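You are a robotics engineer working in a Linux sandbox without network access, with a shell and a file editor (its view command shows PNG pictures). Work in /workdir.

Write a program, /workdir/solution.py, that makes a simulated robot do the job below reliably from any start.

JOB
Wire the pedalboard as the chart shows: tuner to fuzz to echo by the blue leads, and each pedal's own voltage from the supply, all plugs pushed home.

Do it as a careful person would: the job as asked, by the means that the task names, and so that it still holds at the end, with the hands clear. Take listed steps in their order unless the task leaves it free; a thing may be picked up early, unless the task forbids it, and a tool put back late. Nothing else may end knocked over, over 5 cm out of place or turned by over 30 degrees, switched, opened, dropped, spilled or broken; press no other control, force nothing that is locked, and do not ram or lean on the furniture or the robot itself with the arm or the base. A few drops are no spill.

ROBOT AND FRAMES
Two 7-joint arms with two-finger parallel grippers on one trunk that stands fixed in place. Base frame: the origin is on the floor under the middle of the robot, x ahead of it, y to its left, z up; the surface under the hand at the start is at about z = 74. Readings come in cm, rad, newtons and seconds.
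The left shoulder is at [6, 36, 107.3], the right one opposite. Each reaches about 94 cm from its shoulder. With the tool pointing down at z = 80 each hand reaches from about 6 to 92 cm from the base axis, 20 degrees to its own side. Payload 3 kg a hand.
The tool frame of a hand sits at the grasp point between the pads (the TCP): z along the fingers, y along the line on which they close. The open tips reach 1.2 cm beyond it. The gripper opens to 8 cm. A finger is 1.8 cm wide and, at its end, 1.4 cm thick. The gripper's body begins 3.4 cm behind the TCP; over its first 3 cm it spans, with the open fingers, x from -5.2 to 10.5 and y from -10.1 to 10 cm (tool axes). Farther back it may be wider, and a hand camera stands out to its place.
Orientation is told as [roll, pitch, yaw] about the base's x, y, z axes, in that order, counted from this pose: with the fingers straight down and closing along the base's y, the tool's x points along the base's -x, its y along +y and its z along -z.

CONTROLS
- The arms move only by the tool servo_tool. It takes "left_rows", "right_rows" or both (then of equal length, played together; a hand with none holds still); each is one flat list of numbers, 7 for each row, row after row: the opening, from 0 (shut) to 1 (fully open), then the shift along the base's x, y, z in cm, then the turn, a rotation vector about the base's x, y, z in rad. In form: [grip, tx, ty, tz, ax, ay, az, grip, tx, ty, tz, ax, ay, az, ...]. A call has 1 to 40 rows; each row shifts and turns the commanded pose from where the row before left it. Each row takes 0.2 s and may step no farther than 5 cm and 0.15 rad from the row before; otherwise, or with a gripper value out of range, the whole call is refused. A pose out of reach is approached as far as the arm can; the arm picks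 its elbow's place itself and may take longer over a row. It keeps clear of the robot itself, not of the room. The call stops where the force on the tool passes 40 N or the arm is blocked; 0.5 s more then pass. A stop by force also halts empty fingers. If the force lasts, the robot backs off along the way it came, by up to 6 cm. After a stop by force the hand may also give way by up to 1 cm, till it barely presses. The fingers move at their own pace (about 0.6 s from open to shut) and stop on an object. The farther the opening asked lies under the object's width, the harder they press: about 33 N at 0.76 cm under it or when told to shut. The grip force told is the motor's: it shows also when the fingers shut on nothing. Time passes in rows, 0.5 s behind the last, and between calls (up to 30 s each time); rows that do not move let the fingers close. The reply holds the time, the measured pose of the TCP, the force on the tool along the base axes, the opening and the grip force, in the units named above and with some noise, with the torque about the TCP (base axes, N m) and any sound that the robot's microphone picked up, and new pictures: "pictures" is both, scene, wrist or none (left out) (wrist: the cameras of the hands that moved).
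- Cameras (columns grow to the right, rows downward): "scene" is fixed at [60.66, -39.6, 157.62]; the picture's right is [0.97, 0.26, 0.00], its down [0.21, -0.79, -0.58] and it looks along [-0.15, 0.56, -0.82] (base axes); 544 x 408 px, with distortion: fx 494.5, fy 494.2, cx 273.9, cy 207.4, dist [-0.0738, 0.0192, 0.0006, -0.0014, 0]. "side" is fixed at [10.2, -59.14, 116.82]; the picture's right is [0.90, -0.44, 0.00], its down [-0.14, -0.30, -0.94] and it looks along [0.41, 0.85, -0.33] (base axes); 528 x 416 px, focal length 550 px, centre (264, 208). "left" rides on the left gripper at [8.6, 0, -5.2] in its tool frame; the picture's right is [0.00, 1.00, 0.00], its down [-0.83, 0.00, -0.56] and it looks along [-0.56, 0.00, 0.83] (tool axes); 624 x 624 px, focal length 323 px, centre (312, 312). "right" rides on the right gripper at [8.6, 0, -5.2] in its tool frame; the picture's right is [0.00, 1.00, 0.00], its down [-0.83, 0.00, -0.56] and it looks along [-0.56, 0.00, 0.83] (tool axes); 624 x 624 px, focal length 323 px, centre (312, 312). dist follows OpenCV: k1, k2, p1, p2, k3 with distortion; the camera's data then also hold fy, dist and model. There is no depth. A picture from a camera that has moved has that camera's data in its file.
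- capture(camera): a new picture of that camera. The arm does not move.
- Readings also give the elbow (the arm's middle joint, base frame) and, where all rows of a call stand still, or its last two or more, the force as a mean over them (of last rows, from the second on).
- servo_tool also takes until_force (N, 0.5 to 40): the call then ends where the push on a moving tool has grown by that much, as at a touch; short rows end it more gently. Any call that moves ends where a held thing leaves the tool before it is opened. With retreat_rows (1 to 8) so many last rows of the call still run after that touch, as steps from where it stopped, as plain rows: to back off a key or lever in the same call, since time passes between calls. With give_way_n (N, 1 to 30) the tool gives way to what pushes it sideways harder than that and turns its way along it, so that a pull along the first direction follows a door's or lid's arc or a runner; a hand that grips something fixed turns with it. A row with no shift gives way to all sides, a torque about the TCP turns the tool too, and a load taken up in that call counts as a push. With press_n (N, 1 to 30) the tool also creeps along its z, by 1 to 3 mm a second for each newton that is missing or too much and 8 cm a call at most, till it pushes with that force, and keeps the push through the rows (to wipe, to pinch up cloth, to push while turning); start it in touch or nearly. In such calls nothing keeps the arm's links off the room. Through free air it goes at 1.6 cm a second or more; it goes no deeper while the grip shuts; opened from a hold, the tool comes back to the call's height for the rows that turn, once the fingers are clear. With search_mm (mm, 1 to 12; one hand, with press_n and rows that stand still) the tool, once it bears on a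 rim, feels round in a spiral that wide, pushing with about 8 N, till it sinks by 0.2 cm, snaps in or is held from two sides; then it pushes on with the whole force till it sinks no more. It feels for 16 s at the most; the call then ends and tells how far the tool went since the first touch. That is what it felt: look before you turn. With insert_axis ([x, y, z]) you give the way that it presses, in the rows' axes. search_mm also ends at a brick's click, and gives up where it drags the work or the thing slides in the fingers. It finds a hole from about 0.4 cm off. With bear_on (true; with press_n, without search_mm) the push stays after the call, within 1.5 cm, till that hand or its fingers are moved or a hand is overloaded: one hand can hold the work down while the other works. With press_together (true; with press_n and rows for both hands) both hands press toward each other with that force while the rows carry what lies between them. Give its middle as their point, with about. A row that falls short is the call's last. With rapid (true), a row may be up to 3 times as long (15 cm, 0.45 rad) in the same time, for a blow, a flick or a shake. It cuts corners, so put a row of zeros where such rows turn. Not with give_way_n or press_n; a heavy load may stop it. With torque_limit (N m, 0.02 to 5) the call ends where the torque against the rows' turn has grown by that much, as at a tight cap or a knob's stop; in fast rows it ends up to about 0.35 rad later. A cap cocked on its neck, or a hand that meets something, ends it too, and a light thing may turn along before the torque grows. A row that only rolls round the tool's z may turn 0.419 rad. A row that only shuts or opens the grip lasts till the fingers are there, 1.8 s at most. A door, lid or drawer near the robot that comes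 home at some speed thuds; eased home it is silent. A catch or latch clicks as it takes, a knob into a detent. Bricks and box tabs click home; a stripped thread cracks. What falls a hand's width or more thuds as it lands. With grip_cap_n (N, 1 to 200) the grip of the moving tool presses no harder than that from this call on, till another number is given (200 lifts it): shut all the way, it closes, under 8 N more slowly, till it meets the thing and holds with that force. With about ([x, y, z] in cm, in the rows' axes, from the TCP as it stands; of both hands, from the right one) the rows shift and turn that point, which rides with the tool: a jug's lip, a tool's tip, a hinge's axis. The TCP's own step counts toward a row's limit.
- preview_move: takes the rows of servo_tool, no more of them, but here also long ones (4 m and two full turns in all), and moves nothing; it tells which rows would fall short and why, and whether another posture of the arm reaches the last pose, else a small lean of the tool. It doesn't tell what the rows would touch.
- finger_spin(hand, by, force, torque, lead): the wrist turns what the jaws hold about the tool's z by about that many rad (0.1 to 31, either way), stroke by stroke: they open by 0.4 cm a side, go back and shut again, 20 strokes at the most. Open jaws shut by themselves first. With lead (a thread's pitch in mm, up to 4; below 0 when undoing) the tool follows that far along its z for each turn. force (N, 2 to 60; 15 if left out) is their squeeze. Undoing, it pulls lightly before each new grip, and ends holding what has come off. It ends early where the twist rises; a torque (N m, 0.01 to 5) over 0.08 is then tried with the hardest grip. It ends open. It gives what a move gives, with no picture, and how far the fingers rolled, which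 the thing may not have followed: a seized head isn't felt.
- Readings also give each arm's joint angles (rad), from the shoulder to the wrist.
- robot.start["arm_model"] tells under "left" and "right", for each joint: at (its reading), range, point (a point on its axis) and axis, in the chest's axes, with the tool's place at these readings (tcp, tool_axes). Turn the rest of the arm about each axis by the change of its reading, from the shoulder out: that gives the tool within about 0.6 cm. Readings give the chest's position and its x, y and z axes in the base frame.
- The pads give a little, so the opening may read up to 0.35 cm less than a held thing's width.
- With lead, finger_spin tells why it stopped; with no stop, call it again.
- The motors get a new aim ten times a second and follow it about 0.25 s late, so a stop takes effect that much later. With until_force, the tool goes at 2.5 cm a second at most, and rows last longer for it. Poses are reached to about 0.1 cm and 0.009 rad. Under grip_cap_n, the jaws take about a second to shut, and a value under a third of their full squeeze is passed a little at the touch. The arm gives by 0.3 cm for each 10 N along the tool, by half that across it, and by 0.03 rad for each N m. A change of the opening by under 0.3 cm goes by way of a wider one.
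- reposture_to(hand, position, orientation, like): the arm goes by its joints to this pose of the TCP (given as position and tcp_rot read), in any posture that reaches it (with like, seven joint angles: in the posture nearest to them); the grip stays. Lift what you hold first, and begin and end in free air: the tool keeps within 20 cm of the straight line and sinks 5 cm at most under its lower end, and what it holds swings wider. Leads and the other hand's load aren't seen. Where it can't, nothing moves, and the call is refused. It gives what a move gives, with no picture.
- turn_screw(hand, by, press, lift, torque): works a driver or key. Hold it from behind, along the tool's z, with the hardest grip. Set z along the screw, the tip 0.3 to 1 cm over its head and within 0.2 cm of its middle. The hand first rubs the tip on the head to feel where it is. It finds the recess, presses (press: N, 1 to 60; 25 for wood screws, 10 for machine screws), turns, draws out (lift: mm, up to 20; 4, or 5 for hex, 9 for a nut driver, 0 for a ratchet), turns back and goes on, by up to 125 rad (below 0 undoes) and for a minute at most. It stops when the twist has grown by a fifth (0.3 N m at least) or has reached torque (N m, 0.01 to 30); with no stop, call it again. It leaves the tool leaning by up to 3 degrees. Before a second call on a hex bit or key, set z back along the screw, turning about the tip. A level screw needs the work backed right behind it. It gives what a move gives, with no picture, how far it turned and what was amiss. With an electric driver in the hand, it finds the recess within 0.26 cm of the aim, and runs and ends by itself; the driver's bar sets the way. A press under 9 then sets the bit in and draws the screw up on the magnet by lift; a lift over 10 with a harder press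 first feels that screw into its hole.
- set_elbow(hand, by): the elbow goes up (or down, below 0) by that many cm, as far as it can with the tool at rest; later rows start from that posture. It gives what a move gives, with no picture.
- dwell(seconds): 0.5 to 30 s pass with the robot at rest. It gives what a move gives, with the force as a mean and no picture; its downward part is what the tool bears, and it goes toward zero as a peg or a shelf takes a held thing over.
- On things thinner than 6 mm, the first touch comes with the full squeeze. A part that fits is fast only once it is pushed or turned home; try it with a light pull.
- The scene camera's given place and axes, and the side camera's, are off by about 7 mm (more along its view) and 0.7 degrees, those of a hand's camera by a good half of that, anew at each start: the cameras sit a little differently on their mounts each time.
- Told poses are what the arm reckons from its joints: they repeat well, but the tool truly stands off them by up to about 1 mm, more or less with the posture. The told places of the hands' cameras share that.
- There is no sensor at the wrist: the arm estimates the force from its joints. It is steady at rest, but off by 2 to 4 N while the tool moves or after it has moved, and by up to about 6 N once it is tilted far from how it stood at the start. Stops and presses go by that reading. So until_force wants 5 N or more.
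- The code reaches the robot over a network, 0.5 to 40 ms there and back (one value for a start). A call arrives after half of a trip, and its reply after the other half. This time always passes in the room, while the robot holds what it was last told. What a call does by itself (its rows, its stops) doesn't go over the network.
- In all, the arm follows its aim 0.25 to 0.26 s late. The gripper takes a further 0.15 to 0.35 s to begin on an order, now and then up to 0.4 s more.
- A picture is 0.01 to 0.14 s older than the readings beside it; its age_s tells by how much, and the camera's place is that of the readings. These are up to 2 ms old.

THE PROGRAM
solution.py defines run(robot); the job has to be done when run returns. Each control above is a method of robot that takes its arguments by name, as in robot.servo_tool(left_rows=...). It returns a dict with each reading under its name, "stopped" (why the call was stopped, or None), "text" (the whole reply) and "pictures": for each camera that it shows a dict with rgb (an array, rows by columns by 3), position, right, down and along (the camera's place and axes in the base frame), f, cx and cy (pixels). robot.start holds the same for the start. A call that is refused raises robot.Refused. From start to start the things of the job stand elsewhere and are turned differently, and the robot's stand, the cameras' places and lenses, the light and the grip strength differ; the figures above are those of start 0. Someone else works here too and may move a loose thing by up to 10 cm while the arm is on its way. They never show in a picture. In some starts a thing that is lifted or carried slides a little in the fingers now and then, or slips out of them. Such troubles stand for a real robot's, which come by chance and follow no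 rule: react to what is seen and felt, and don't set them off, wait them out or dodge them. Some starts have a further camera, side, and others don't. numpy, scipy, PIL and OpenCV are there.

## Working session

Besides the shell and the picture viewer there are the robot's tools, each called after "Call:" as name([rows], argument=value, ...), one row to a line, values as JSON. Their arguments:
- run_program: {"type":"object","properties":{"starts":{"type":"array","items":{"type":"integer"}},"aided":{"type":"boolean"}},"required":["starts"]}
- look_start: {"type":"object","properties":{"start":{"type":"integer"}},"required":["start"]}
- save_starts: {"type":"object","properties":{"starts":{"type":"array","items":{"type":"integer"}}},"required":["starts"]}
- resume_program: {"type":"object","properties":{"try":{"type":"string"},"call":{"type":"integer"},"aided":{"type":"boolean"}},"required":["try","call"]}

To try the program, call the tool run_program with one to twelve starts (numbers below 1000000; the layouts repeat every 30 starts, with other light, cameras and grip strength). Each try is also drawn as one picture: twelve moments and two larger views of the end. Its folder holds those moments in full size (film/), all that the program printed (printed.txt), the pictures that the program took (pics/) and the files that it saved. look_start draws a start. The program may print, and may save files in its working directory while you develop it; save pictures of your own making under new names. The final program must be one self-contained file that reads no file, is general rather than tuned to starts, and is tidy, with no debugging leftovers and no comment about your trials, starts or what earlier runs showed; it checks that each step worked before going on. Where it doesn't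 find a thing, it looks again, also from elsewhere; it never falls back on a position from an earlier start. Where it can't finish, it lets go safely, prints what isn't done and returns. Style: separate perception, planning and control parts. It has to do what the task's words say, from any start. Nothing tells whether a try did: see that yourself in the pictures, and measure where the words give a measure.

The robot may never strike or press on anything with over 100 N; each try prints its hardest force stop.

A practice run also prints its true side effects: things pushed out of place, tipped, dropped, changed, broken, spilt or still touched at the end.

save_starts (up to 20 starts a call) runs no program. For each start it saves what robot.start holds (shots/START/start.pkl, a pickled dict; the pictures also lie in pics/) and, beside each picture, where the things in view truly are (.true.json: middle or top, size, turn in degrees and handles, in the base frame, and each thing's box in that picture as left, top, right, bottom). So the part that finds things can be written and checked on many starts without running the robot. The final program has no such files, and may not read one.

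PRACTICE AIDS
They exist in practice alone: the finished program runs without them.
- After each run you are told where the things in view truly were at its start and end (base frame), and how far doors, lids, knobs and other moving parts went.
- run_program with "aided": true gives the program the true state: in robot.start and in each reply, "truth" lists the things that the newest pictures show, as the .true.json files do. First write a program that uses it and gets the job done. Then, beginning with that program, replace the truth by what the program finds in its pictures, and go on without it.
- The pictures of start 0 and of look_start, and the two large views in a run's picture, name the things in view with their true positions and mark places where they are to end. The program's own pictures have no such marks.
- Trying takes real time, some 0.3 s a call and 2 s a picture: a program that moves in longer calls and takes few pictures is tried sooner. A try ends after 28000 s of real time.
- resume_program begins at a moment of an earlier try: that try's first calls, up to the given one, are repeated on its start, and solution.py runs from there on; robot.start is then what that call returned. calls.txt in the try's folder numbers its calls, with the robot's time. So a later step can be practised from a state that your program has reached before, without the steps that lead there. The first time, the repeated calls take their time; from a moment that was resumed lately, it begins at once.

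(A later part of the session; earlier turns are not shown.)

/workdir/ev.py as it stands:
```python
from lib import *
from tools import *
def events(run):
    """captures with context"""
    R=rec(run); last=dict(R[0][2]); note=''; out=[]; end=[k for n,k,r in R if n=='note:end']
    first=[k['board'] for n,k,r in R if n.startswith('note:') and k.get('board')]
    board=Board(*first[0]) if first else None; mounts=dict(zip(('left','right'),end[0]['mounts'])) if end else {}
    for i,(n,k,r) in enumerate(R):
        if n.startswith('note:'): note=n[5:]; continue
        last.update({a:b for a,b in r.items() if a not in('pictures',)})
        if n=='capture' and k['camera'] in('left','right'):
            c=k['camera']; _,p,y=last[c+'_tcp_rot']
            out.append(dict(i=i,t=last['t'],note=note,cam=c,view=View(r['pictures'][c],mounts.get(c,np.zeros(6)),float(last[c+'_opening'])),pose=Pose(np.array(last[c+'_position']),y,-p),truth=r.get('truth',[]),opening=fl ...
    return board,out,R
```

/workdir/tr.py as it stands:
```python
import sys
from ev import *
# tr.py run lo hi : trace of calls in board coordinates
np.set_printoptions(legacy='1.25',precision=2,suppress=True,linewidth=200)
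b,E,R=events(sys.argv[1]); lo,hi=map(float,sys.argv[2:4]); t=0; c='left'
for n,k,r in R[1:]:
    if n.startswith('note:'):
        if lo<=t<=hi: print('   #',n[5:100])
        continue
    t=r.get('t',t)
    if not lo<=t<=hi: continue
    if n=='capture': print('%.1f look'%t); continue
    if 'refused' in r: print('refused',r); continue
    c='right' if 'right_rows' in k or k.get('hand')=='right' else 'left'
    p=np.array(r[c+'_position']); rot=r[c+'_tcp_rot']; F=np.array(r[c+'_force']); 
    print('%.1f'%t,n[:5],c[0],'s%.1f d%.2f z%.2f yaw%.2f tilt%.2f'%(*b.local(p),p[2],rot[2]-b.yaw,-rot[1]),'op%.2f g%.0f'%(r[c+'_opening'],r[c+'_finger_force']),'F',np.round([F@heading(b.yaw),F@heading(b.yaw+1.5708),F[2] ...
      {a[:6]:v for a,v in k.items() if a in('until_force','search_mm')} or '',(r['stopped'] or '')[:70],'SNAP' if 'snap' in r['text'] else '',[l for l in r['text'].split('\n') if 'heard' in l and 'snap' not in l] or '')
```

```bash
cd /workdir && wc -l src/*.py && cat src/h_job.py
```

```text
   149 src/a_facts.py
   163 src/b_board.py
   402 src/c_table.py
   117 src/d_outline.py
    87 src/e_kinematics.py
   239 src/f_grasp.py
   137 src/f_moves.py
   338 src/f_outlook.py
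   110 src/g_arm.py
   550 src/h_job.py
  2292 total
# ======================================================================================
# Control: the job
# ======================================================================================

Choice = namedtuple("Choice", "cost arm grasp move")


class Job:
    MOST_STEPS = 40
    SURVEYS = ((0.0, 12.0), (14.0, 14.0), (-14.0, 14.0))
    SETTLING = 4.0                # seconds till a hanging lead has caught up with the hand
    PROUD = 0.27                  # a plug that stands out so much farther than its neighbours is not home

    def __init__(self, robot):
        self.robot, self.readings, self.sounds = robot, dict(robot.start), set()
        self.left, self.right = (Arm(robot, side, self.readings, self.sounds) for side in ("left", "right"))
        self.arm = self.left
        self.board = self.room = None
        self.board_doubted = False
        self.filled = []          # sockets with a plug in them, the latest last
        self.unsure = {}          # of these, the ones whose plug may not be home, and by how much
        self.waiting = {}         # the loose leads but the one in work, each with the scene that showed it last
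        self.memory = Memory()
        self.landing = None, 0.0  # the socket and the side of the latest landing
        self.undoing = None       # the wire that is being taken out again
        self.troubles = 0
        self.put_back = None      # where the lead in the hand may be laid down

    def run(self):
        for _ in range(self.MOST_STEPS):
            try:
                if self.next_step():
                    print("The pedalboard is wired.")
                    return
            except (Trouble, self.robot.Refused) as trouble:
                print("Trouble:", trouble)
                self.troubles += 1
                self.let_go()
        undone = [f"{left.name} to {right.name}" for left, right in self.open_wires()]
        undone += [f"pushing home the plug in {socket.name}" for socket in self.unsure]
        print("Not done:", ", ".join(undone) or "the last check that all plugs are home")

    def next_step(self):
        """Do the next piece of the work; returns whether the job is done."""
        begun = [wire for wire in self.open_wires() if set(wire) & set(self.filled)]
        if self.room is None:
            self.find_board()
        elif "pop" in self.sounds:
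            print("A plug was heard to come out.")
            self.sounds.clear()
            self.inspect()
        elif self.unsure:
            self.reseat(*self.unsure.popitem())
        elif begun:
            self.finish_wire(begun[0])
        elif self.open_wires():
            self.begin_wire()
        elif self.inspect():
            self.arm.park()
            return True
        return False

    def open_wires(self):
        return [wire for wire in CHART if not set(wire) <= set(self.filled)]

    # ---- Looking ----

    def use(self, arm):
        if arm is not self.arm:
            self.arm.park()
            self.arm = arm
        if not arm.calibrated:
            self.calibrate()

    def overlook(self, side, out):
        self.arm.asked_opening = FULL_OPENING
        self.arm.travel(Pose(self.board.point(side, out, TABLE + 27.0), self.board.yaw, -0.15))
        return self.arm.look()

    def find_board(self):
        """Find the board, at first roughly and then by its sockets, and map the table around it."""
        self.right.park()
        self.board = search_board([View(picture) for picture in self.robot.start["pictures"].values()])
        for x, y in ((45, 20), (55, 5), (60, 28), (45, -10)):
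            if self.board is None:
                self.left.travel(Pose(np.array([x, y, HANG_HEIGHT]), 0.0))
                scene = View(self.robot.capture(camera="scene")["pictures"]["scene"])
                self.board = search_board([self.left.look(), scene])
        if self.board is None:
            raise Trouble("the pedalboard is nowhere to be seen")
        views = [self.overlook(side, 12.0) for side in (12.0, 0.0, -12.0)]
        self.board = search_board(views) or self.board
        self.calibrate()
        self.room = Room([view.with_mount(self.left.mount) for view in views], self.board)

    def calibrate(self):
        """Look at the sockets from several sides, to learn how the hand's camera sits."""
        arm, board, views = self.arm, self.board, []
        stands = [(-13, 13, 15, 0.45, 0.25), (-3, 13, 14, -0.4, 0.25), (0, 8, 12, 0, 0),
                  (3, 13, 14, 0.4, 0.25), (13, 13, 15, -0.45, 0.25)]
        if arm is self.right:
            stands = [(-24, 13, 15, 0.5, 0.25), (-18, 9, 13, 0.0, 0.1), (-12, 13, 14, -0.3, 0.25),
                      (-12, 12, 13, 0.5, 0.25), (-6, 12, 14, 0.1, 0.25)]
        for side, out, height, turn, tilt in stands:
            pose = Pose(board.point(side, out, TABLE + height), board.yaw + turn, tilt)
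            if arm.reaches(pose):
                arm.travel(pose)
                views.append(arm.look())
        doubt = [1.0, 1.0, 0.05, 0.05] if arm is self.left else [0.1, 0.1, 0.05, 0.004]
        empty = [socket for socket in SOCKETS.values() if socket not in self.filled]
        board, mount, agreeing = fit_sockets(views, board, empty, arm.mount, doubt,
                                             [0.4, 0.4, 0.5, 0.008, 0.008, 0.008], 1.0)
        if len(agreeing) < 4:
            raise Trouble(f"the {arm.side} camera does not find the sockets")
        arm.mount, arm.calibrated = mount, True
        if arm is self.left:
            self.board = board

    def check_board(self, view):
        """Find the board anew if this overview shows it elsewhere; returns an overview to go by."""
        rough = search_board([view])
        if rough and (np.linalg.norm(rough.origin - self.board.origin) > 2.0 or abs(rough.yaw - self.board.yaw) > 0.08):
            print("The board has moved.")
            self.board = rough
        elif not self.board_doubted:
            return view
        self.board_doubted = False
        self.calibrate()
        return self.overlook(*self.SURVEYS[0])

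    def scene(self, view, around, margin, least=LIKELY_PLUG):
        ground = Ground(view, self.board, Grid.around(around.reshape(-1, 3), margin, 10))
        plugs = [plug for kind in (PATCH, POWER) for plug in find_plugs(ground, self.room, kind, least)]
        return Scene(self.board, self.room, ground, plugs, frozenset(self.filled))

    def surveys(self):
        """Scenes of the whole table, each from another stand."""
        self.use(self.left)
        for side, out in self.SURVEYS:
            view = self.check_board(self.overlook(side + 3.0 * np.sin(2.0 * self.troubles), out))
            yield self.scene(view, self.board.point([-38, 38], [[0], [30]], 0), 1.0)

    def loose_leads(self, scene):
        kinds = Counter(wire[0].kind for wire in CHART if not scene.filled & set(wire))
        return [lead for kind, count in kinds.items() for lead in find_loose_leads(scene.ground, scene.plugs_of(kind), count)]

    def watch(self, socket):
        """A view of the plug in this socket from above."""
        poses = [watch_pose(self.board, socket)]
        self.use(self.left if self.left.reaches(*poses) else self.right)
        self.arm.asked_opening = FULL_OPENING
        self.arm.travel(*poses)
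        return self.arm.look()

    def inspect(self):
        """Look at every plug from close by; returns whether all are home."""
        sockets = sorted(self.filled, key=lambda socket: -socket.side)
        views = {socket: self.watch(socket) for socket in sockets}
        gaps = {socket: seat_gap([views[near] for near in sockets if abs(near.side - socket.side) < 6.0],
                                 self.board, socket) for socket in sockets}
        print("  seats", np.round([gaps[socket] for socket in sockets], 2))
        for socket, gap in gaps.items():
            around = sorted(sockets, key=lambda other: abs(other.side - socket.side))[1:4]
            if gap - min(np.median([gaps[other] for other in around] or 0.0), 0.3) > self.PROUD:
                self.unsure[socket] = gap
        return not self.unsure

    # ---- Choosing what to do next ----

    def choose(self, options, arms=None):
        """Of (cost, grasp, move) options the cheapest that an arm can do, as a Choice; or None."""
        price = cache(self.memory.price)
        ranked = sorted((Choice(cost + price(grasp) + 0.8 * (arm is self.right), arm, grasp, move)
                         for cost, grasp, move in options if price(grasp) < FAIR_GRASP + LEEWAY
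                         for arm in arms or (self.left, self.right)), key=lambda choice: choice.cost)
        failures = Counter()
        for choice in ranked:
            _, arm, grasp, move = choice
            tries = (arm, grasp), (arm, grasp, getattr(move, "socket", None)), (arm, move)
            if max(failures[key] for key in tries) < 6:
                poses = move.poses(self.board, grasp.pose)
                if not arm.reaches(*poses[:2]):
                    failures[arm, grasp] += 6
                elif arm.reaches(*poses):
                    return choice
                elif not any(map(arm.barred, poses)):
                    failures.update(tries[1:])
        return None

    def sight_leads(self):
        """Each loose lead, with the survey that shows it best."""
        kinds, found, scenes = Counter(wire[0].kind for wire in self.open_wires()), {}, []
        for scene in self.surveys():
            scenes.append(scene)
            found.update({lead: scene for lead in self.loose_leads(scene)})
            leads = distinct_leads(sorted(found, key=lambda lead: -lead.clearness), kinds)
            if sum(len(lead.plugs) == 2 and lead.clearness > CLEAR_LEAD for lead in leads) == kinds.total():
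                break
        for scene, kind in product(scenes, kinds):
            missing = sum(lead.kind is kind for lead in leads) < kinds[kind]
            if missing and (lead := find_by_bend(scene.ground, kind, scene.unclaimed(kind, leads))):
                found[lead] = scene
                leads.append(lead)
        if not leads:
            raise Trouble("no loose lead is to be seen")
        return {lead: replace(found[lead], lead=lead, others=frozenset(leads) - {lead}) for lead in leads}

    def decide(self, leads):
        """The lead to go on with and how, or None for how if a wire has to make way for it.

        A lead that cannot be taken well is dealt with first, as every further wire makes that harder.
        """
        memory, outlook = self.memory, Outlook(next(iter(leads.values())), leads, self.memory)
        choices = {lead: choice for lead in leads if (choice := self.choose(outlook.moves(lead)))}
        stuck = [lead for lead in leads if lead not in choices and not (choices and outlook.waits(lead))]
        surely_stuck = [lead for lead in stuck if lead.sure or not choices]
        for lead in outlook.in_way(surely_stuck):
            if choice := memory.shuffles < 4 and self.choose(outlook.moves(lead, stuck=surely_stuck)):
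                return lead, choice
        for lead in surely_stuck:
            drag = memory.drags < 3 and self.choose(outlook.drags(lead, 0.0 if choices else LEEWAY))
            if choice := drag or self.choose(outlook.moves(lead, LEEWAY)):
                return lead, choice
        for lead in stuck:
            if choice := memory.drags < 7 and self.choose(outlook.rakes(lead)):
                return lead, choice
        for lead in surely_stuck:
            if outlook.wired and memory.undone.total() < 4 and (outlook.trapped(lead) or not choices):
                return lead, None
        if not choices:
            memory.drags = 0
            raise Trouble("no loose lead can be taken")
        return min(choices.items(), key=lambda pair: pair[1].cost)

    def begin_wire(self):
        self.waiting = self.sight_leads()
        lead, choice = self.decide(self.waiting)
        if choice is None:
            return self.unwire(wire_over(lead, self.waiting[lead], self.filled))
        scene = self.waiting.pop(lead)
        if isinstance(choice.move, Slide):
            return self.drag(lead, choice) if choice.grasp.width else self.rake(lead, choice)
        return self.carry(scene, choice) if choice.move.plug else self.carry_by_cord(lead, choice)

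    def finish_wire(self, wire):
        done, socket = sorted(wire, key=lambda socket: socket not in self.filled)
        kinds = Counter(other[0].kind for other in self.open_wires() if other is not wire)
        strangers = [plug for lead in self.waiting if lead.kind is socket.kind and lead.whole for plug in lead.plugs]
        for scene in self.surveys():
            own = None if wire is self.undoing else find_other_end(
                scene.ground, scene.plugs_of(socket.kind), seated_plug(self.board, done),
                strangers if kinds[socket.kind] else None)
            if own or wire is self.undoing:
                break
        sights = {lead: scene for lead in self.loose_leads(scene)
                  if len(lead.plugs) == 2 and not (own and lead.repeats(own))} | self.waiting
        self.waiting = {lead: sights[lead] for lead in distinct_leads(sights, kinds)}
        if own:
            scene, move = replace(scene, others=frozenset(self.waiting)), Carry(own.plugs[0], socket)
            if choice := self.choose((0.0, grasp, move) for grasp in plug_grasps(scene, move.plug)):
                return self.carry(scene, choice)
        self.memory.landings.append(self.landing)
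        again = wire is not self.undoing and len(self.memory.failed_landings(done)) < 2
        outlook = Outlook(replace(scene, filled=scene.filled - {done}), self.waiting, self.memory)
        choice = self.choose(outlook.withdrawals(wire, done, again))
        if choice is None:
            raise Trouble(f"the other plug of the lead in {done.name} cannot be taken")
        return self.lay_again(done, choice)

    # ---- Handling ----

    def carry(self, scene, choice):
        """Look at a plug from close by, take it, and put it into its socket or lay it down elsewhere."""
        _, arm, grasp, move = choice
        goal = move.socket.name if move.socket else "a better place"
        print(f"Taking a {move.plug.kind.name} plug to {goal} with the {arm.side} hand.")
        poses = move.poses(self.board, grasp.pose)
        overhead = (poses[0].shifted(ahead * heading(grasp.pose.yaw)) for ahead in (5.0, 2.5, 0.0))
        overhead = next((pose for pose in overhead
                         if scene.clearance(pose, grasp.opening) > 0 and arm.reaches(pose, *poses)), poses[0])
        self.memory.mishaps.append(grasp.pose)
        self.approach(arm, grasp, (overhead, *poses))

        scene = replace(self.scene(arm.look(), move.plug.middle, 9.0, least=0.5), lead=scene.lead, others=scene.others)
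        plug = next((plug for plug in scene.plugs if plug.same_as(move.plug)), None)
        move = replace(move, plug=plug)
        choice = plug and self.choose(((0.7 * abs(other.pose.yaw - grasp.pose.yaw), other, move)
                                       for other in plug_grasps(scene, plug)), [arm])
        if not choice:
            raise Trouble("there is no room for the fingers" if plug else "the plug is not where it was seen")
        self.memory.mishaps[-1] = choice.grasp.pose
        arm.prepare(*move.poses(self.board, choice.grasp.pose))
        self.deliver(move, Hold.of(plug, self.take(choice.grasp)))
        self.memory.mishaps.pop()

    def carry_by_cord(self, lead, choice):
        _, arm, grasp, move = choice
        print(f"Taking a {lead.kind.name} cord to a better place with the {arm.side} hand.")
        self.memory.mishaps.append(grasp.pose)
        self.approach(arm, grasp, move.poses(self.board, grasp.pose))
        self.take(grasp)
        self.deliver(move, None)
        self.memory.mishaps.pop()

    def drag(self, lead, choice):
        _, arm, grasp, move = choice
        print(f"Dragging a {lead.kind.name} lead into the open with the {arm.side} hand.")
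        self.memory.drags += 1
        self.memory.mishaps.append(grasp.pose)
        self.approach(arm, grasp, move.poses(self.board, grasp.pose))
        start, self.put_back = self.take(grasp), None
        end = move.end(start).shifted(DRAG_HEIGHT * UP)
        if arm.try_move(start.toward(end, 0.2).at_height(end.position[2]), end, speed=2.5, until_force=8.0):
            self.board_doubted = True
            raise Trouble("the lead is caught or has slipped out")
        self.open_and_rise()
        self.memory.mishaps.pop()

    def rake(self, lead, choice):
        """Draw the shut fingers over the table. Where they stand on the lead, they are lowered again farther on."""
        _, arm, grasp, move = choice
        print(f"Raking a {lead.kind.name} lead away from the board with the {arm.side} hand.")
        self.memory.drags += 1
        self.memory.mishaps.append(grasp.pose)
        self.approach(arm, grasp, move.poses(self.board, grasp.pose))
        arm.move(grasp.pose.at_height(TABLE + 6.0))
        for step in range(4):
            arm.try_move(grasp.pose.shifted(step / 4 * move.shift + 0.1 * UP), speed=2.5, until_force=6.0)
            if arm.try_move(arm.pose.shifted(move.shift / 4), speed=2.5, until_force=10.0):
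                self.board_doubted = True
                break
        self.open_and_rise()

    def take_plugged(self, plug, shift):
        """Take a plug that sticks in a socket, with a hand that can then shift it; returns the hand's pose."""
        slide = Slide(shift)
        choice = self.choose((0.0, socket_grasp(plug, tilt), slide) for tilt in (0.0, 0.2))
        if choice is None:
            raise Trouble("a plug in its socket is out of reach")
        self.approach(choice.arm, choice.grasp, slide.poses(self.board, choice.grasp.pose))
        return self.take(choice.grasp)

    def unwire(self, wire):
        """Draw out one plug of a finished wire; the lead is then laid aside by the other."""
        socket = max(wire, key=self.filled.index)
        print(f"Unplugging {socket.name} to make way for another lead.")
        self.memory.undone[wire] += 1
        self.take_plugged(seated_plug(self.board, socket), -6.0 * heading(self.board.yaw))
        self.draw_out(socket)
        self.undoing, self.put_back = wire, None
        self.open_and_rise()

    def lay_again(self, socket, choice):
        """Pull a lead's only plug out again and let the lead down anew."""
        _, arm, grasp, move = choice
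        print(f"Laying the lead in {socket.name} again with the {arm.side} hand.")
        self.approach(arm, grasp, move.poses(self.board, grasp.pose))
        hold = Hold.of(move.plug, self.take(grasp))
        self.draw_out(socket)
        self.undoing = None
        self.deliver(move, hold)

    def reseat(self, socket, gap):
        """Push home a plug that stands out of its socket by about `gap`; if it does not snap, put it in anew."""
        gap = seat_gap([self.watch(socket)], self.board, socket, gap)
        if gap == np.inf:
            self.filled.remove(socket)
            raise Trouble(f"the plug has come out of {socket.name}")
        print(f"Pushing the plug in {socket.name} home.")
        plug, shift = seated_plug(self.board, socket), gap * heading(self.board.yaw)
        plug = replace(plug, middle=plug.middle - shift)
        pose = self.take_plugged(plug, shift)
        if self.push(pose.shifted(shift), plug.kind, search=False):
            return self.release(socket)
        self.draw_out(socket)
        return self.plug_in(socket, Hold.of(plug, pose))

    def approach(self, arm, grasp, poses):
        self.use(arm)
        arm.asked_opening = grasp.opening
        arm.prepare(*poses)
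        arm.move(poses[0])

    def take(self, grasp):
        """Go down on a thing and shut the fingers; returns the pose in which they hold it."""
        arm, height = self.arm, grasp.pose.position[2]
        arm.asked_opening = grasp.opening
        arm.move(grasp.pose.at_height(FREE_HEIGHT), grasp.pose.at_height(max(TABLE + 6.0, height + 2.5)))
        if arm.try_move(grasp.pose, speed=2.5, eased=True, until_force=8.0):
            if arm.pose.position[2] > height + max(grasp.width / 2 - 0.1, 0.35):
                raise Trouble("something is in the way of the fingers")
            arm.try_move(arm.pose.shifted(0.08 * UP))
        arm.set_opening(0.0)
        opening = arm.opening
        if not grasp.width - 0.3 < opening < grasp.width + 0.12:
            arm.set_opening(grasp.opening)
            raise Trouble(f"the fingers shut to {opening:.2f} cm, not to {grasp.width:.2f} cm")
        pose = arm.pose
        self.put_back = pose if height < PEDAL_BOTTOM else None
        if grasp.retreat:
            arm.try_move(pose.shifted(0.2 * UP - grasp.retreat * heading(pose.yaw)), speed=2.5, until_force=8.0)
        return pose

    def draw_out(self, socket):
        arm = self.arm
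        if arm.try_move(arm.pose.shifted(-(socket.kind.tip + 1.0) * heading(arm.pose.yaw)), speed=2.5, until_force=30.0):
            self.unsure[socket] = 0.5
            raise Trouble(f"the plug does not come out of {socket.name}")
        self.filled.remove(socket)
        self.sounds.clear()
        self.put_back = Landing(socket.side).laid(self.board, arm.pose.tilt)

    def deliver(self, move, hold):
        """Carry the held plug where it is to go. Near plugged leads, feel for a snag while lifting."""
        arm, start = self.arm, self.arm.pose
        up, down = move.route(self.board, start)
        if len(self.open_wires()) == len(CHART):
            arm.move(*up, speed=12.0, within=4.0)
        elif arm.try_move(*up, speed=2.5, until_force=8.0):
            raise Trouble("the lead is caught or has slipped out")
        if move.landing is None:
            arm.move(*down, speed=12.0)
        else:
            self.put_back = move.landing.laid(self.board, start.tilt)
            self.landing = move.socket, move.landing.side
            arm.move(down[0], speed=14.0, turn_rate=0.6, eased=True, within=4.0)
            self.robot.dwell(seconds=self.SETTLING)
            arm.move(*down[1:], speed=10.0)
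        self.memory.drags = 0
        if move.socket is None:
            self.memory.shuffles += 1
            self.put_down(wide=move.plug is None)
        else:
            self.plug_in(move.socket, hold)
            if move.landing is None:
                self.memory.shuffles, self.memory.landings = 0, []

    def sight(self, socket, hold):
        """Look over the held plug at its socket; returns how the plug is held and where the board truly is."""
        arm = self.arm
        for lower in (0.0, 0.9):
            arm.move(ready_pose(self.board, socket, hold.tilt).shifted(-lower * UP), speed=10.0)
            view = View(arm.look().picture, arm.mount)
            hold, match = measure_hold(view, arm.pose, hold)
            print("  hold", np.round([*hold.middle, hold.tilt, match], 2)) if match < 0.3 or lower else 0
            if match < 0.25 or not -0.25 < hold.tilt < 0.5:
                raise Trouble("the plug does not sit well in the fingers")
            tip = arm.pose.position + arm.pose.axes @ hold.middle + socket.kind.tip * heading(self.board.yaw)
            hidden = view.cast(tip, self.board.origin[2] - 0.9)
            board, _, agreeing = fit_sockets([view], self.board, [socket], arm.mount,
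                                             [0.2, 0.2, 0.2, 0.001], [0] * 6, 0.7)
            if agreeing and (lower or self.board.local(hidden)[1] > 1.0):
                return hold, board
        self.board_doubted = True
        raise Trouble(f"{socket.name} is not where it was")

    def plug_in(self, socket, hold):
        """Put the held plug into a socket. Only its snap tells that it is home."""
        arm, kind = self.arm, socket.kind
        for attempt in range(3):
            hold, board = self.sight(socket, hold)
            above, lined_up, home = way_in(board, socket, hold)
            short = -finger_room(board, home)
            if short > 0.4 * (kind.tip - kind.seated):
                raise Trouble("the plug has slid too far back in the fingers")
            arm.move(above, lined_up, speed=8.0)
            snapped = self.push(home, kind, search=attempt > 0)
            gap = (home.position - arm.pose.position) @ heading(board.yaw)
            print("  push", snapped, round(gap, 2), round(short, 2))
            if snapped:
                return self.release(socket)
            if short > -0.2 and abs(gap - short) < 0.4:
                self.unsure[socket] = gap
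                return self.release(socket)
            arm.move(lined_up, above, speed=5.0)
        raise Trouble(f"the plug does not go into {socket.name}")

    def push(self, home, kind, search):
        """Push the lined-up plug in, as far as the fingers allow; returns whether it snapped home.

        A plug that has gone in askew is set straight by a little lowering or raising of the hand.
        """
        arm, ahead = self.arm, heading(home.yaw)
        deepest = home.shifted(min(1.3, finger_room(self.board, home) + 0.5) * ahead)
        self.sounds.discard("snap")
        if search:
            arm.send([[0.0] * 6] * 5, press_n=kind.push - 2, search_mm=4, insert_axis=ahead.tolist())
        else:
            arm.try_move(deepest, speed=1.5, until_force=kind.push)
        start = arm.pose
        for rise in (-0.3, 0.3):
            if "snap" not in self.sounds:
                eased = start.shifted(rise * UP - 0.25 * ahead)
                further = max((deepest.position - eased.position) @ ahead, 0.3)
                arm.try_move(eased, eased.shifted(further * ahead), speed=1.5, until_force=kind.push)
                print("  rock", rise, "snap" in self.sounds)
        return "snap" in self.sounds

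    def release(self, socket):
        if socket not in self.filled:
            self.filled.append(socket)
        self.put_back = None
        self.open_and_rise()

    def put_down(self, wide=False):
        """Lay down what the hand holds. A cord's bend may spring up; it slips past fingers that open wide."""
        arm, place = self.arm, self.put_back
        self.put_back = None
        self.memory.laid.append(self.board.local(place.position)[0])
        arm.try_move(place.at_height(np.clip(arm.pose.position[2], TABLE + 7.0, FREE_HEIGHT)),
                     place.at_height(TABLE + 5.0), speed=10.0)
        if arm.try_move(place.shifted(0.15 * UP), speed=2.5, eased=True, until_force=7.0):
            arm.try_move(arm.pose.shifted(0.4 * UP))
        if wide:
            arm.set_opening(3.6)
        self.open_and_rise()

    def open_and_rise(self):
        """Let go and rise. If a plugged cord hangs on a finger, go down again and turn out of it."""
        arm = self.arm
        if arm.asked_opening == 0.0:
            arm.set_opening(arm.opening + 0.9)
        low = arm.pose.at_height(FREE_HEIGHT)
        if arm.pose.position[2] < FREE_HEIGHT - 0.5:
            arm.move(low, speed=10.0)
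        high = low.at_height(SHED_HEIGHT)
        if not self.filled or arm.pose.position[2] > SHED_HEIGHT - 0.5 or not arm.reaches(high):
            return
        arm.asked_opening = FULL_OPENING
        arm.prepare(high)
        for turn in (0.8, -0.8, 1.4, -1.4):
            if not arm.try_move(arm.pose.at_height(SHED_HEIGHT), speed=2.5, until_force=7.0):
                return
            print("A cord hangs on a finger.")
            self.board_doubted = True
            arm.try_move(low, replace(low, yaw=low.yaw + turn).shifted(3.0 * heading(self.board.yaw)), speed=8.0)
        raise Trouble("a cord does not come off the fingers")

    def let_go(self):
        """Lay down what the hand holds, and rise."""
        try:
            if self.put_back and self.arm.asked_opening == 0.0 and self.arm.opening > 0.2:
                self.put_down()
            self.open_and_rise()
        except (Trouble, self.robot.Refused) as trouble:
            print("Trouble while letting go:", trouble)


def run(robot):
    Job(robot).run()
```

```bash
cd /workdir && cat src/a_facts.py src/b_board.py
```

```text
"""Wire the pedalboard: two blue patch leads and two black power leads.

Lengths are in cm and angles in rad, in the robot's base frame unless said otherwise.
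"""
from collections import Counter, namedtuple
from contextlib import suppress
from dataclasses import dataclass, replace
from functools import cache, cached_property
from itertools import product

import cv2
import numpy as np
from scipy.optimize import least_squares
from scipy.spatial import cKDTree
from scipy.spatial.transform import Rotation

# ======================================================================================
# What is known beforehand: the chart and the sizes of the things and of the hand
# ======================================================================================

TABLE = 74.0
UP, STILL = np.array([0.0, 0.0, 1.0]), np.zeros(3)


@dataclass(frozen=True)
class Fall:
    """How a lead that hangs by one plug comes down on the table. Its cord pushes the lower plug ahead."""
    hand_out: float       # the hand ends so far from the board,
    bow: float            # on a way that bows outward by so much;
    plug_out: float       # the lower plug then lies so far from the board,
    drift: float          # and so far to the side of where it hung
    spread: float         # half the width that the lead may take up


@dataclass(frozen=True)
class Kind:
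    """A type of lead. Places along the plug count from its middle toward its tip."""
    name: str
    boot: float           # where the cord enters the boot
    body: tuple           # rear and front end of the body
    tip: float
    radius: float         # of the body
    shaft_radius: float
    cord_radius: float
    hold: float           # where the fingers take the body
    seated: float         # how far its middle stays outside the socket
    push: float           # the force that surely sends it home
    fall: Fall


PATCH = Kind("blue", -3.75, (-2.8, 0.7), 3.7, 0.7, 0.32, 0.275, -1.25, 0.55, 19.0, Fall(11.0, 0.0, 11.3, 4.8, 6.3))
POWER = Kind("black", -2.28, (-1.27, 1.3), 2.2, 0.525, 0.275, 0.19, -0.45, 1.2, 15.0, Fall(19.5, 3.0, 13.5, 1.6, 4.2))
CORD_LENGTH = 33.0


@dataclass(frozen=True)
class Socket:
    name: str
    kind: Kind
    side: float           # to the left of the board's middle


SOCKETS = {socket.name: socket for socket in (
    Socket("tuner in", PATCH, 19.2), Socket("tuner out", PATCH, 15.6),
    Socket("fuzz in", PATCH, 10.4), Socket("fuzz 9 V", POWER, 6.8), Socket("fuzz out", PATCH, 3.2),
    Socket("supply 18 V", POWER, -2.4), Socket("supply 9 V", POWER, -6.4),
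    Socket("echo in", PATCH, -12.0), Socket("echo 18 V", POWER, -15.6), Socket("echo out", PATCH, -19.2))}

# Each wire of the chart: its left and its right socket.
CHART = [(SOCKETS[left], SOCKETS[right]) for left, right in (
    ("fuzz out", "echo in"), ("fuzz 9 V", "supply 9 V"),
    ("supply 18 V", "echo 18 V"), ("tuner out", "fuzz in"))]

SOCKET_HEIGHT = TABLE + 3.95
PEDAL_BOTTOM, PEDAL_TOP, KNOB_TOP = TABLE + 2.5, TABLE + 6.5, TABLE + 8.2
PEDAL_HALF_WIDTH, PEDAL_DEPTH = 5.4, 10.7
FUZZ_SIDE, ECHO_SIDE = 6.8, -15.6
BOARD_HALF_WIDTH, BOARD_DEPTH = 22.2, 13.0

FINGER_REACH = 1.27       # beyond the TCP
FINGER_WIDTH, FINGER_THICKNESS = 1.8, 1.43
FULL_OPENING = 8.0


def heading(angle):
    return np.array([np.cos(angle), np.sin(angle), 0.0])


def on_table(points):
    """The places on the table that have the x and y of these."""
    return np.insert(points[..., :2], 2, TABLE, axis=-1)


def wrap(angle):
    return (angle + np.pi) % (2 * np.pi) - np.pi


@dataclass(frozen=True, eq=False)
class Pose:
    """A pose of the TCP: fingers down, facing `yaw`, their tips leaning forward by `tilt`."""
    position: np.ndarray
    yaw: float
    tilt: float = 0.0

    @cached_property
    def axes(self):
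        return Rotation.from_euler("yz", [-self.tilt, self.yaw]).as_matrix() * [-1, 1, -1]

    def shifted(self, shift):
        return replace(self, position=self.position + shift)

    def at_height(self, z):
        return self.shifted((z - self.position[2]) * UP)

    def toward(self, other, share):
        return Pose(self.position + share * (other.position - self.position),
                    self.yaw + share * (other.yaw - self.yaw),
                    self.tilt + share * (other.tilt - self.tilt))


@dataclass(frozen=True, eq=False)
class Board:
    """The pedalboard: the middle of its row of sockets, and the way that plugs go in."""
    origin: np.ndarray
    yaw: float

    def point(self, side, out, z):
        """The place `side` to the left of the middle and `out` in front of the sockets."""
        side, out, z = (part[..., None] for part in np.broadcast_arrays(side, out, z))
        return (self.origin * [1, 1, 0] + side * heading(self.yaw + np.pi / 2)
                - out * heading(self.yaw) + z * UP)

    def shift(self, side, out):
        return self.point(side, out, 0.0) - self.point(0.0, 0.0, 0.0)

    def local(self, points):
        """The side and out of these places."""
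        offset = points - self.origin
        return offset @ heading(self.yaw + np.pi / 2), -offset @ heading(self.yaw)

    def mouth(self, socket):
        return self.point(socket.side, 0.0, self.origin[2])

    def moved(self, change):
        return Board(self.origin + change[:3], self.yaw + change[3])


class Trouble(Exception):
    """A step did not work; the message tells which."""
# ======================================================================================
# Perception: cameras and the board
# ======================================================================================

class View:
    """A picture and the place of its camera, corrected by how the camera sits on its mount."""

    def __init__(self, picture, mount=(0,) * 6, opening=None):
        self.picture, self.opening = picture, opening
        self.rgb = picture["rgb"]
        told = Rotation.from_matrix(np.array([picture[axis] for axis in ("right", "down", "along")]).T)
        self.position = np.array(picture["position"]) + told.apply(mount[:3])
        self.axes = (told * Rotation.from_rotvec(mount[3:])).as_matrix()
        self.focal = np.array([picture["f"], picture.get("fy", picture["f"])])
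        self.centre = np.array([picture["cx"], picture["cy"]]) - 0.5
        self.distortion = np.array(picture.get("dist", [0.0] * 5))

    def with_mount(self, mount):
        return View(self.picture, mount, self.opening)

    def project(self, points):
        """The pixels of these places; far outside the picture for what lies behind the camera."""
        seen = (points - self.position) @ self.axes
        flat = np.clip(seen[..., :2] / np.maximum(seen[..., 2:], 1e-3), -1.5, 1.5)
        radial = (flat ** 2).sum(-1, keepdims=True)
        k1, k2 = self.distortion[:2]
        return flat * (1 + k1 * radial + k2 * radial ** 2) * self.focal + self.centre

    def on_level(self, pixels, z):
        """Where the rays of these pixels meet the height z."""
        lens = np.array([[self.focal[0], 0, self.centre[0]], [0, self.focal[1], self.centre[1]], [0, 0, 1]])
        flat = cv2.undistortPoints(np.float64(pixels).reshape(-1, 1, 2), lens, self.distortion)[:, 0]
        rays = np.c_[flat, np.ones(len(flat))] @ self.axes.T
        return self.position + rays * (z - self.position[2]) / np.minimum(rays[:, 2:], -1e-3)

    def cast(self, points, z):
        """The places at the height z that these places hide."""
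        rays = points - self.position
        return self.position + rays * (z - self.position[2]) / rays[..., 2:]

    def sample(self, image, points):
        return cv2.remap(image, np.float32(self.project(points)), None, cv2.INTER_LINEAR)

    def shows(self, points):
        """Whether these places lie in the picture and are not hidden by the camera's own hand."""
        column, row = np.moveaxis(self.project(points), -1, 0)
        height, width = self.rgb.shape[:2]
        inside = (column > 1) & (column < width - 2) & (row > 1) & (row < height - 2)
        if self.opening is None:
            return inside
        across, down = (column - self.centre[0]) / self.focal[0], (row - self.centre[1]) / self.focal[1]
        between_fingers = (abs(across) < self.opening / 23 - 0.015) & (down < 0.79)
        return inside & ((down < 0.26) | between_fingers)


def pedal_colours(view):
    """Masks of the fuzz's red and of the echo's green."""
    red, green, blue = np.moveaxis(cv2.GaussianBlur(np.float32(view.rgb), (0, 0), 1) + 4, -1, 0)
    return ((red > 2.3 * green) & (red > 2 * blue) & (blue > 0.5 * green),
            (green > 1.5 * red) & (green > blue))


def search_board(views):
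    """The board's rough pose, from a red and a green square at their distance; or None."""
    cell = 0.5
    xs, ys = np.arange(15, 120, cell), np.arange(-60, 75, cell)
    level = np.stack(np.broadcast_arrays(xs[:, None], ys, PEDAL_TOP), -1)
    red, green = np.sum([[view.sample(np.float32(mask), level) for mask in pedal_colours(view)]
                         for view in views], 0)
    offsets = np.arange(-56, 57) * cell
    offsets = np.stack(np.broadcast_arrays(offsets[:, None], offsets, 0.0), -1)
    best_score, best = 0.25, None
    for yaw in np.radians(np.arange(-45, 46, 3)):
        side, out = Board(np.zeros(3), yaw).local(offsets)
        score = 1.0
        for colour, middle in ((red, FUZZ_SIDE), (green, ECHO_SIDE)):
            outside = outside_pedal(side - middle, out)
            square = np.float32(1.5 * (outside < 0) - 0.5 * (outside < 3))
            match = cv2.filter2D(colour, -1, square, borderType=cv2.BORDER_CONSTANT)
            score = score * np.sqrt(np.maximum(match, 0) / (outside < 0).sum())
        i, j = np.unravel_index(score.argmax(), score.shape)
        if score[i, j] > best_score:
            best_score, best = score[i, j], Board(np.array([xs[i], ys[j], SOCKET_HEIGHT]), yaw)
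    return best and fit_pedals(views, best)


def outside_pedal(side, out):
    return np.maximum(abs(side) - PEDAL_HALF_WIDTH, abs(out + PEDAL_DEPTH / 2) - PEDAL_DEPTH / 2)


def fit_pedals(views, board):
    """Move the board till the rays of the red and green pixels pass through their pedals."""
    bundles = []
    for view in views:
        for mask, middle in zip(pedal_colours(view), (FUZZ_SIDE, ECHO_SIDE)):
            pixels = np.argwhere(mask)[::3, ::-1]
            if len(pixels):
                rays = np.array([view.on_level(pixels, z) for z in np.linspace(PEDAL_BOTTOM, PEDAL_TOP, 7)])
                side, out = board.local(rays)
                bundles.append((rays[:, outside_pedal(side - middle, out).min(0) < 3.0], middle))

    def misses(change):
        moved = board.moved([*change[:2], 0, change[2] / 15])
        places = [(moved.local(rays), middle) for rays, middle in bundles]
        return np.concatenate([np.maximum(outside_pedal(side - middle, out).min(0) + 0.3, 0)
                               for (side, out), middle in places])

    change = least_squares(misses, np.zeros(3), loss="soft_l1", f_scale=0.5, max_nfev=30).x
    return board.moved([*change[:2], 0, change[2] / 15])


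def spot_socket(view, board, socket, reach):
    """The pixel of an empty socket's mouth, within `reach` of where it should be; or None."""
    scale, half = 25, 15
    steps = np.arange(-half - int(reach * scale), half + int(reach * scale) + 1) / scale
    patch = board.point(socket.side + steps, 0.0, board.origin[2] + steps[:, None])
    sight = view.position - board.mouth(socket)
    facing = -sight @ heading(board.yaw) / np.linalg.norm(sight)
    if facing < 0.35 or not view.shows(patch[half:-half, half:-half]).all():
        return None
    rho = np.hypot(*np.mgrid[-half:half + 1, -half:half + 1]) / scale
    pixel = np.linalg.norm(sight) / view.focal[0]
    shape = np.float32(rho > 0.36 if socket.kind is PATCH else abs(rho - 0.36) < 0.05)
    shape = cv2.GaussianBlur(shape, (0, 0), 0.6 * pixel * scale, sigmaY=0.6 * pixel * scale / facing)
    match = cv2.matchTemplate(view.sample(np.float32(view.rgb.min(-1)), patch), shape,
                              cv2.TM_CCOEFF_NORMED)
    _, quality, _, (j, i) = cv2.minMaxLoc(match)
    if quality < 0.55 or min(i, j) == 0 or max(i, j) == len(match) - 1:
        return None
    side = steps[half + j] + peak_offset(match[i, j - 1:j + 2]) / scale
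    rise = steps[half + i] + peak_offset(match[i - 1:i + 2, j]) / scale
    return view.project(board.point(socket.side + side, 0.0, board.origin[2] + rise))


def peak_offset(three):
    return 0.5 * (three[0] - three[2]) / min(three[0] - 2 * three[1] + three[2], -1e-9)


def fit_sockets(views, board, sockets, mount, board_doubt, mount_doubt, reach):
    """Fit the board's pose and the camera's mount to the sockets that the views show.

    Returns both, and the sockets that agree with the fit.
    """
    doubt = np.r_[board_doubt, mount_doubt]
    change, agreeing = np.zeros(10), []
    for window in (reach, 0.4):
        sightings = [(k, socket, spot_socket(view.with_mount(mount + change[4:]), board.moved(change), socket, window))
                     for k, view in enumerate(views) for socket in sockets]
        sightings = [sighting for sighting in sightings if sighting[2] is not None]
        if not sightings:
            return board, mount, []

        def errors(scaled):
            moved = board.moved(scaled * doubt)
            mounted = [view.with_mount(mount + (scaled * doubt)[4:]) for view in views]
            return np.concatenate([mounted[k].project(moved.mouth(socket)) - pixel
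                                   for k, socket, pixel in sightings] + [0.7 * scaled])

        fit = least_squares(errors, np.zeros(10), loss="soft_l1", f_scale=1.0)
        change = fit.x * doubt
        off = np.hypot(*fit.fun[:-10].reshape(-1, 2).T)
        agreeing = [socket for (_, socket, _), error in zip(sightings, off) if error < 3.0]
    return board.moved(change), mount + change[4:], agreeing
```

```bash
cd /workdir && cat runs/036_start101/printed.txt | head -40; python tr.py 036_start101 55 90 | head -50; python v.py 036_start101:55-72 scale=0.7 cols=3
```

```text
18 blue>fuzz in left
67 The board has moved.
67 Trouble: the left camera does not find the sockets
72 Trouble: the left hand did not get there: out of reach
80 Trouble: the left hand did not get there: out of reach
87 Trouble: the left hand did not get there: out of reach
95 Trouble: the left hand did not get there: out of reach
103 Trouble: the left hand did not get there: out of reach
111 Trouble: the left hand did not get there: out of reach
118 Trouble: the left hand did not get there: out of reach
126 Trouble: the left hand did not get there: out of reach
real 253 cpu 10 {'servo_tool': 169, 'capture': 18, 'dwell': 10, 'reposture_to': 37} 1
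58.3 servo l s10.6 d1.65 z78.41 yaw-0.00 tilt0.00 op1.29 g21 F [ 2  2 -1] {'until_': 19.0} stopped in row 17 (left hand): the force on the tool changed by as muc SNAP 
   #   push True -0.15 -0.88
59.4 servo l s10.5 d1.76 z78.49 yaw-0.00 tilt0.01 op2.19 g0 F [1 1 0]    
60.9 servo l s10.5 d1.82 z86.97 yaw-0.00 tilt0.01 op2.19 g0 F [ 1  0 -1]    
65.2 servo l s10.5 d1.78 z96.11 yaw-0.00 tilt0.01 op7.99 g0 F [0 0 0] {'until_': 7.0}   
66.6 servo l s0.1 d11.99 z100.96 yaw-0.00 tilt-0.14 op7.99 g0 F [ 0  1 -1]    
66.6 look
   # The board has moved.
   # Trouble: the left camera does not find the sockets
67.8 servo l s0.1 d12.00 z106.02 yaw-0.00 tilt-0.15 op7.99 g0 F [ 0  2 -2]    
69.4 repos l s1.5 d24.43 z111.00 yaw0.05 tilt-0.00 op7.99 g0 F [ 2  1 -2]    
72.3 servo l s-9.4 d-9.37 z105.09 yaw0.15 tilt-0.09 op7.99 g0 F [0 1 0]    
   # Trouble: the left hand did not get there: out of reach
73.2 servo l s-9.3 d-9.12 z105.91 yaw0.15 tilt-0.09 op7.99 g0 F [ 1  0 -2]    
77.0 repos l s1.5 d24.42 z110.97 yaw0.05 tilt0.00 op7.99 g0 F [0 1 0]    
79.7 servo l s-11.7 d-8.53 z105.30 yaw0.14 tilt-0.09 op7.99 g0 F [1 2 0]    
   # Trouble: the left hand did not get there: out of reach
80.7 servo l s-11.6 d-8.24 z105.98 yaw0.14 tilt-0.09 op7.99 g0 F [ 0  1 -1]    
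84.5 repos l s1.5 d24.45 z110.99 yaw0.05 tilt0.00 op7.99 g0 F [ 1 -2  0]    
87.3 servo l s-11.1 d-8.75 z105.19 yaw0.15 tilt-0.08 op7.99 g0 F [0 1 2]    
   # Trouble: the left hand did not get there: out of reach
88.2 servo l s-11.0 d-8.63 z105.98 yaw0.14 tilt-0.09 op7.99 g0 F [1 2 0]    
```

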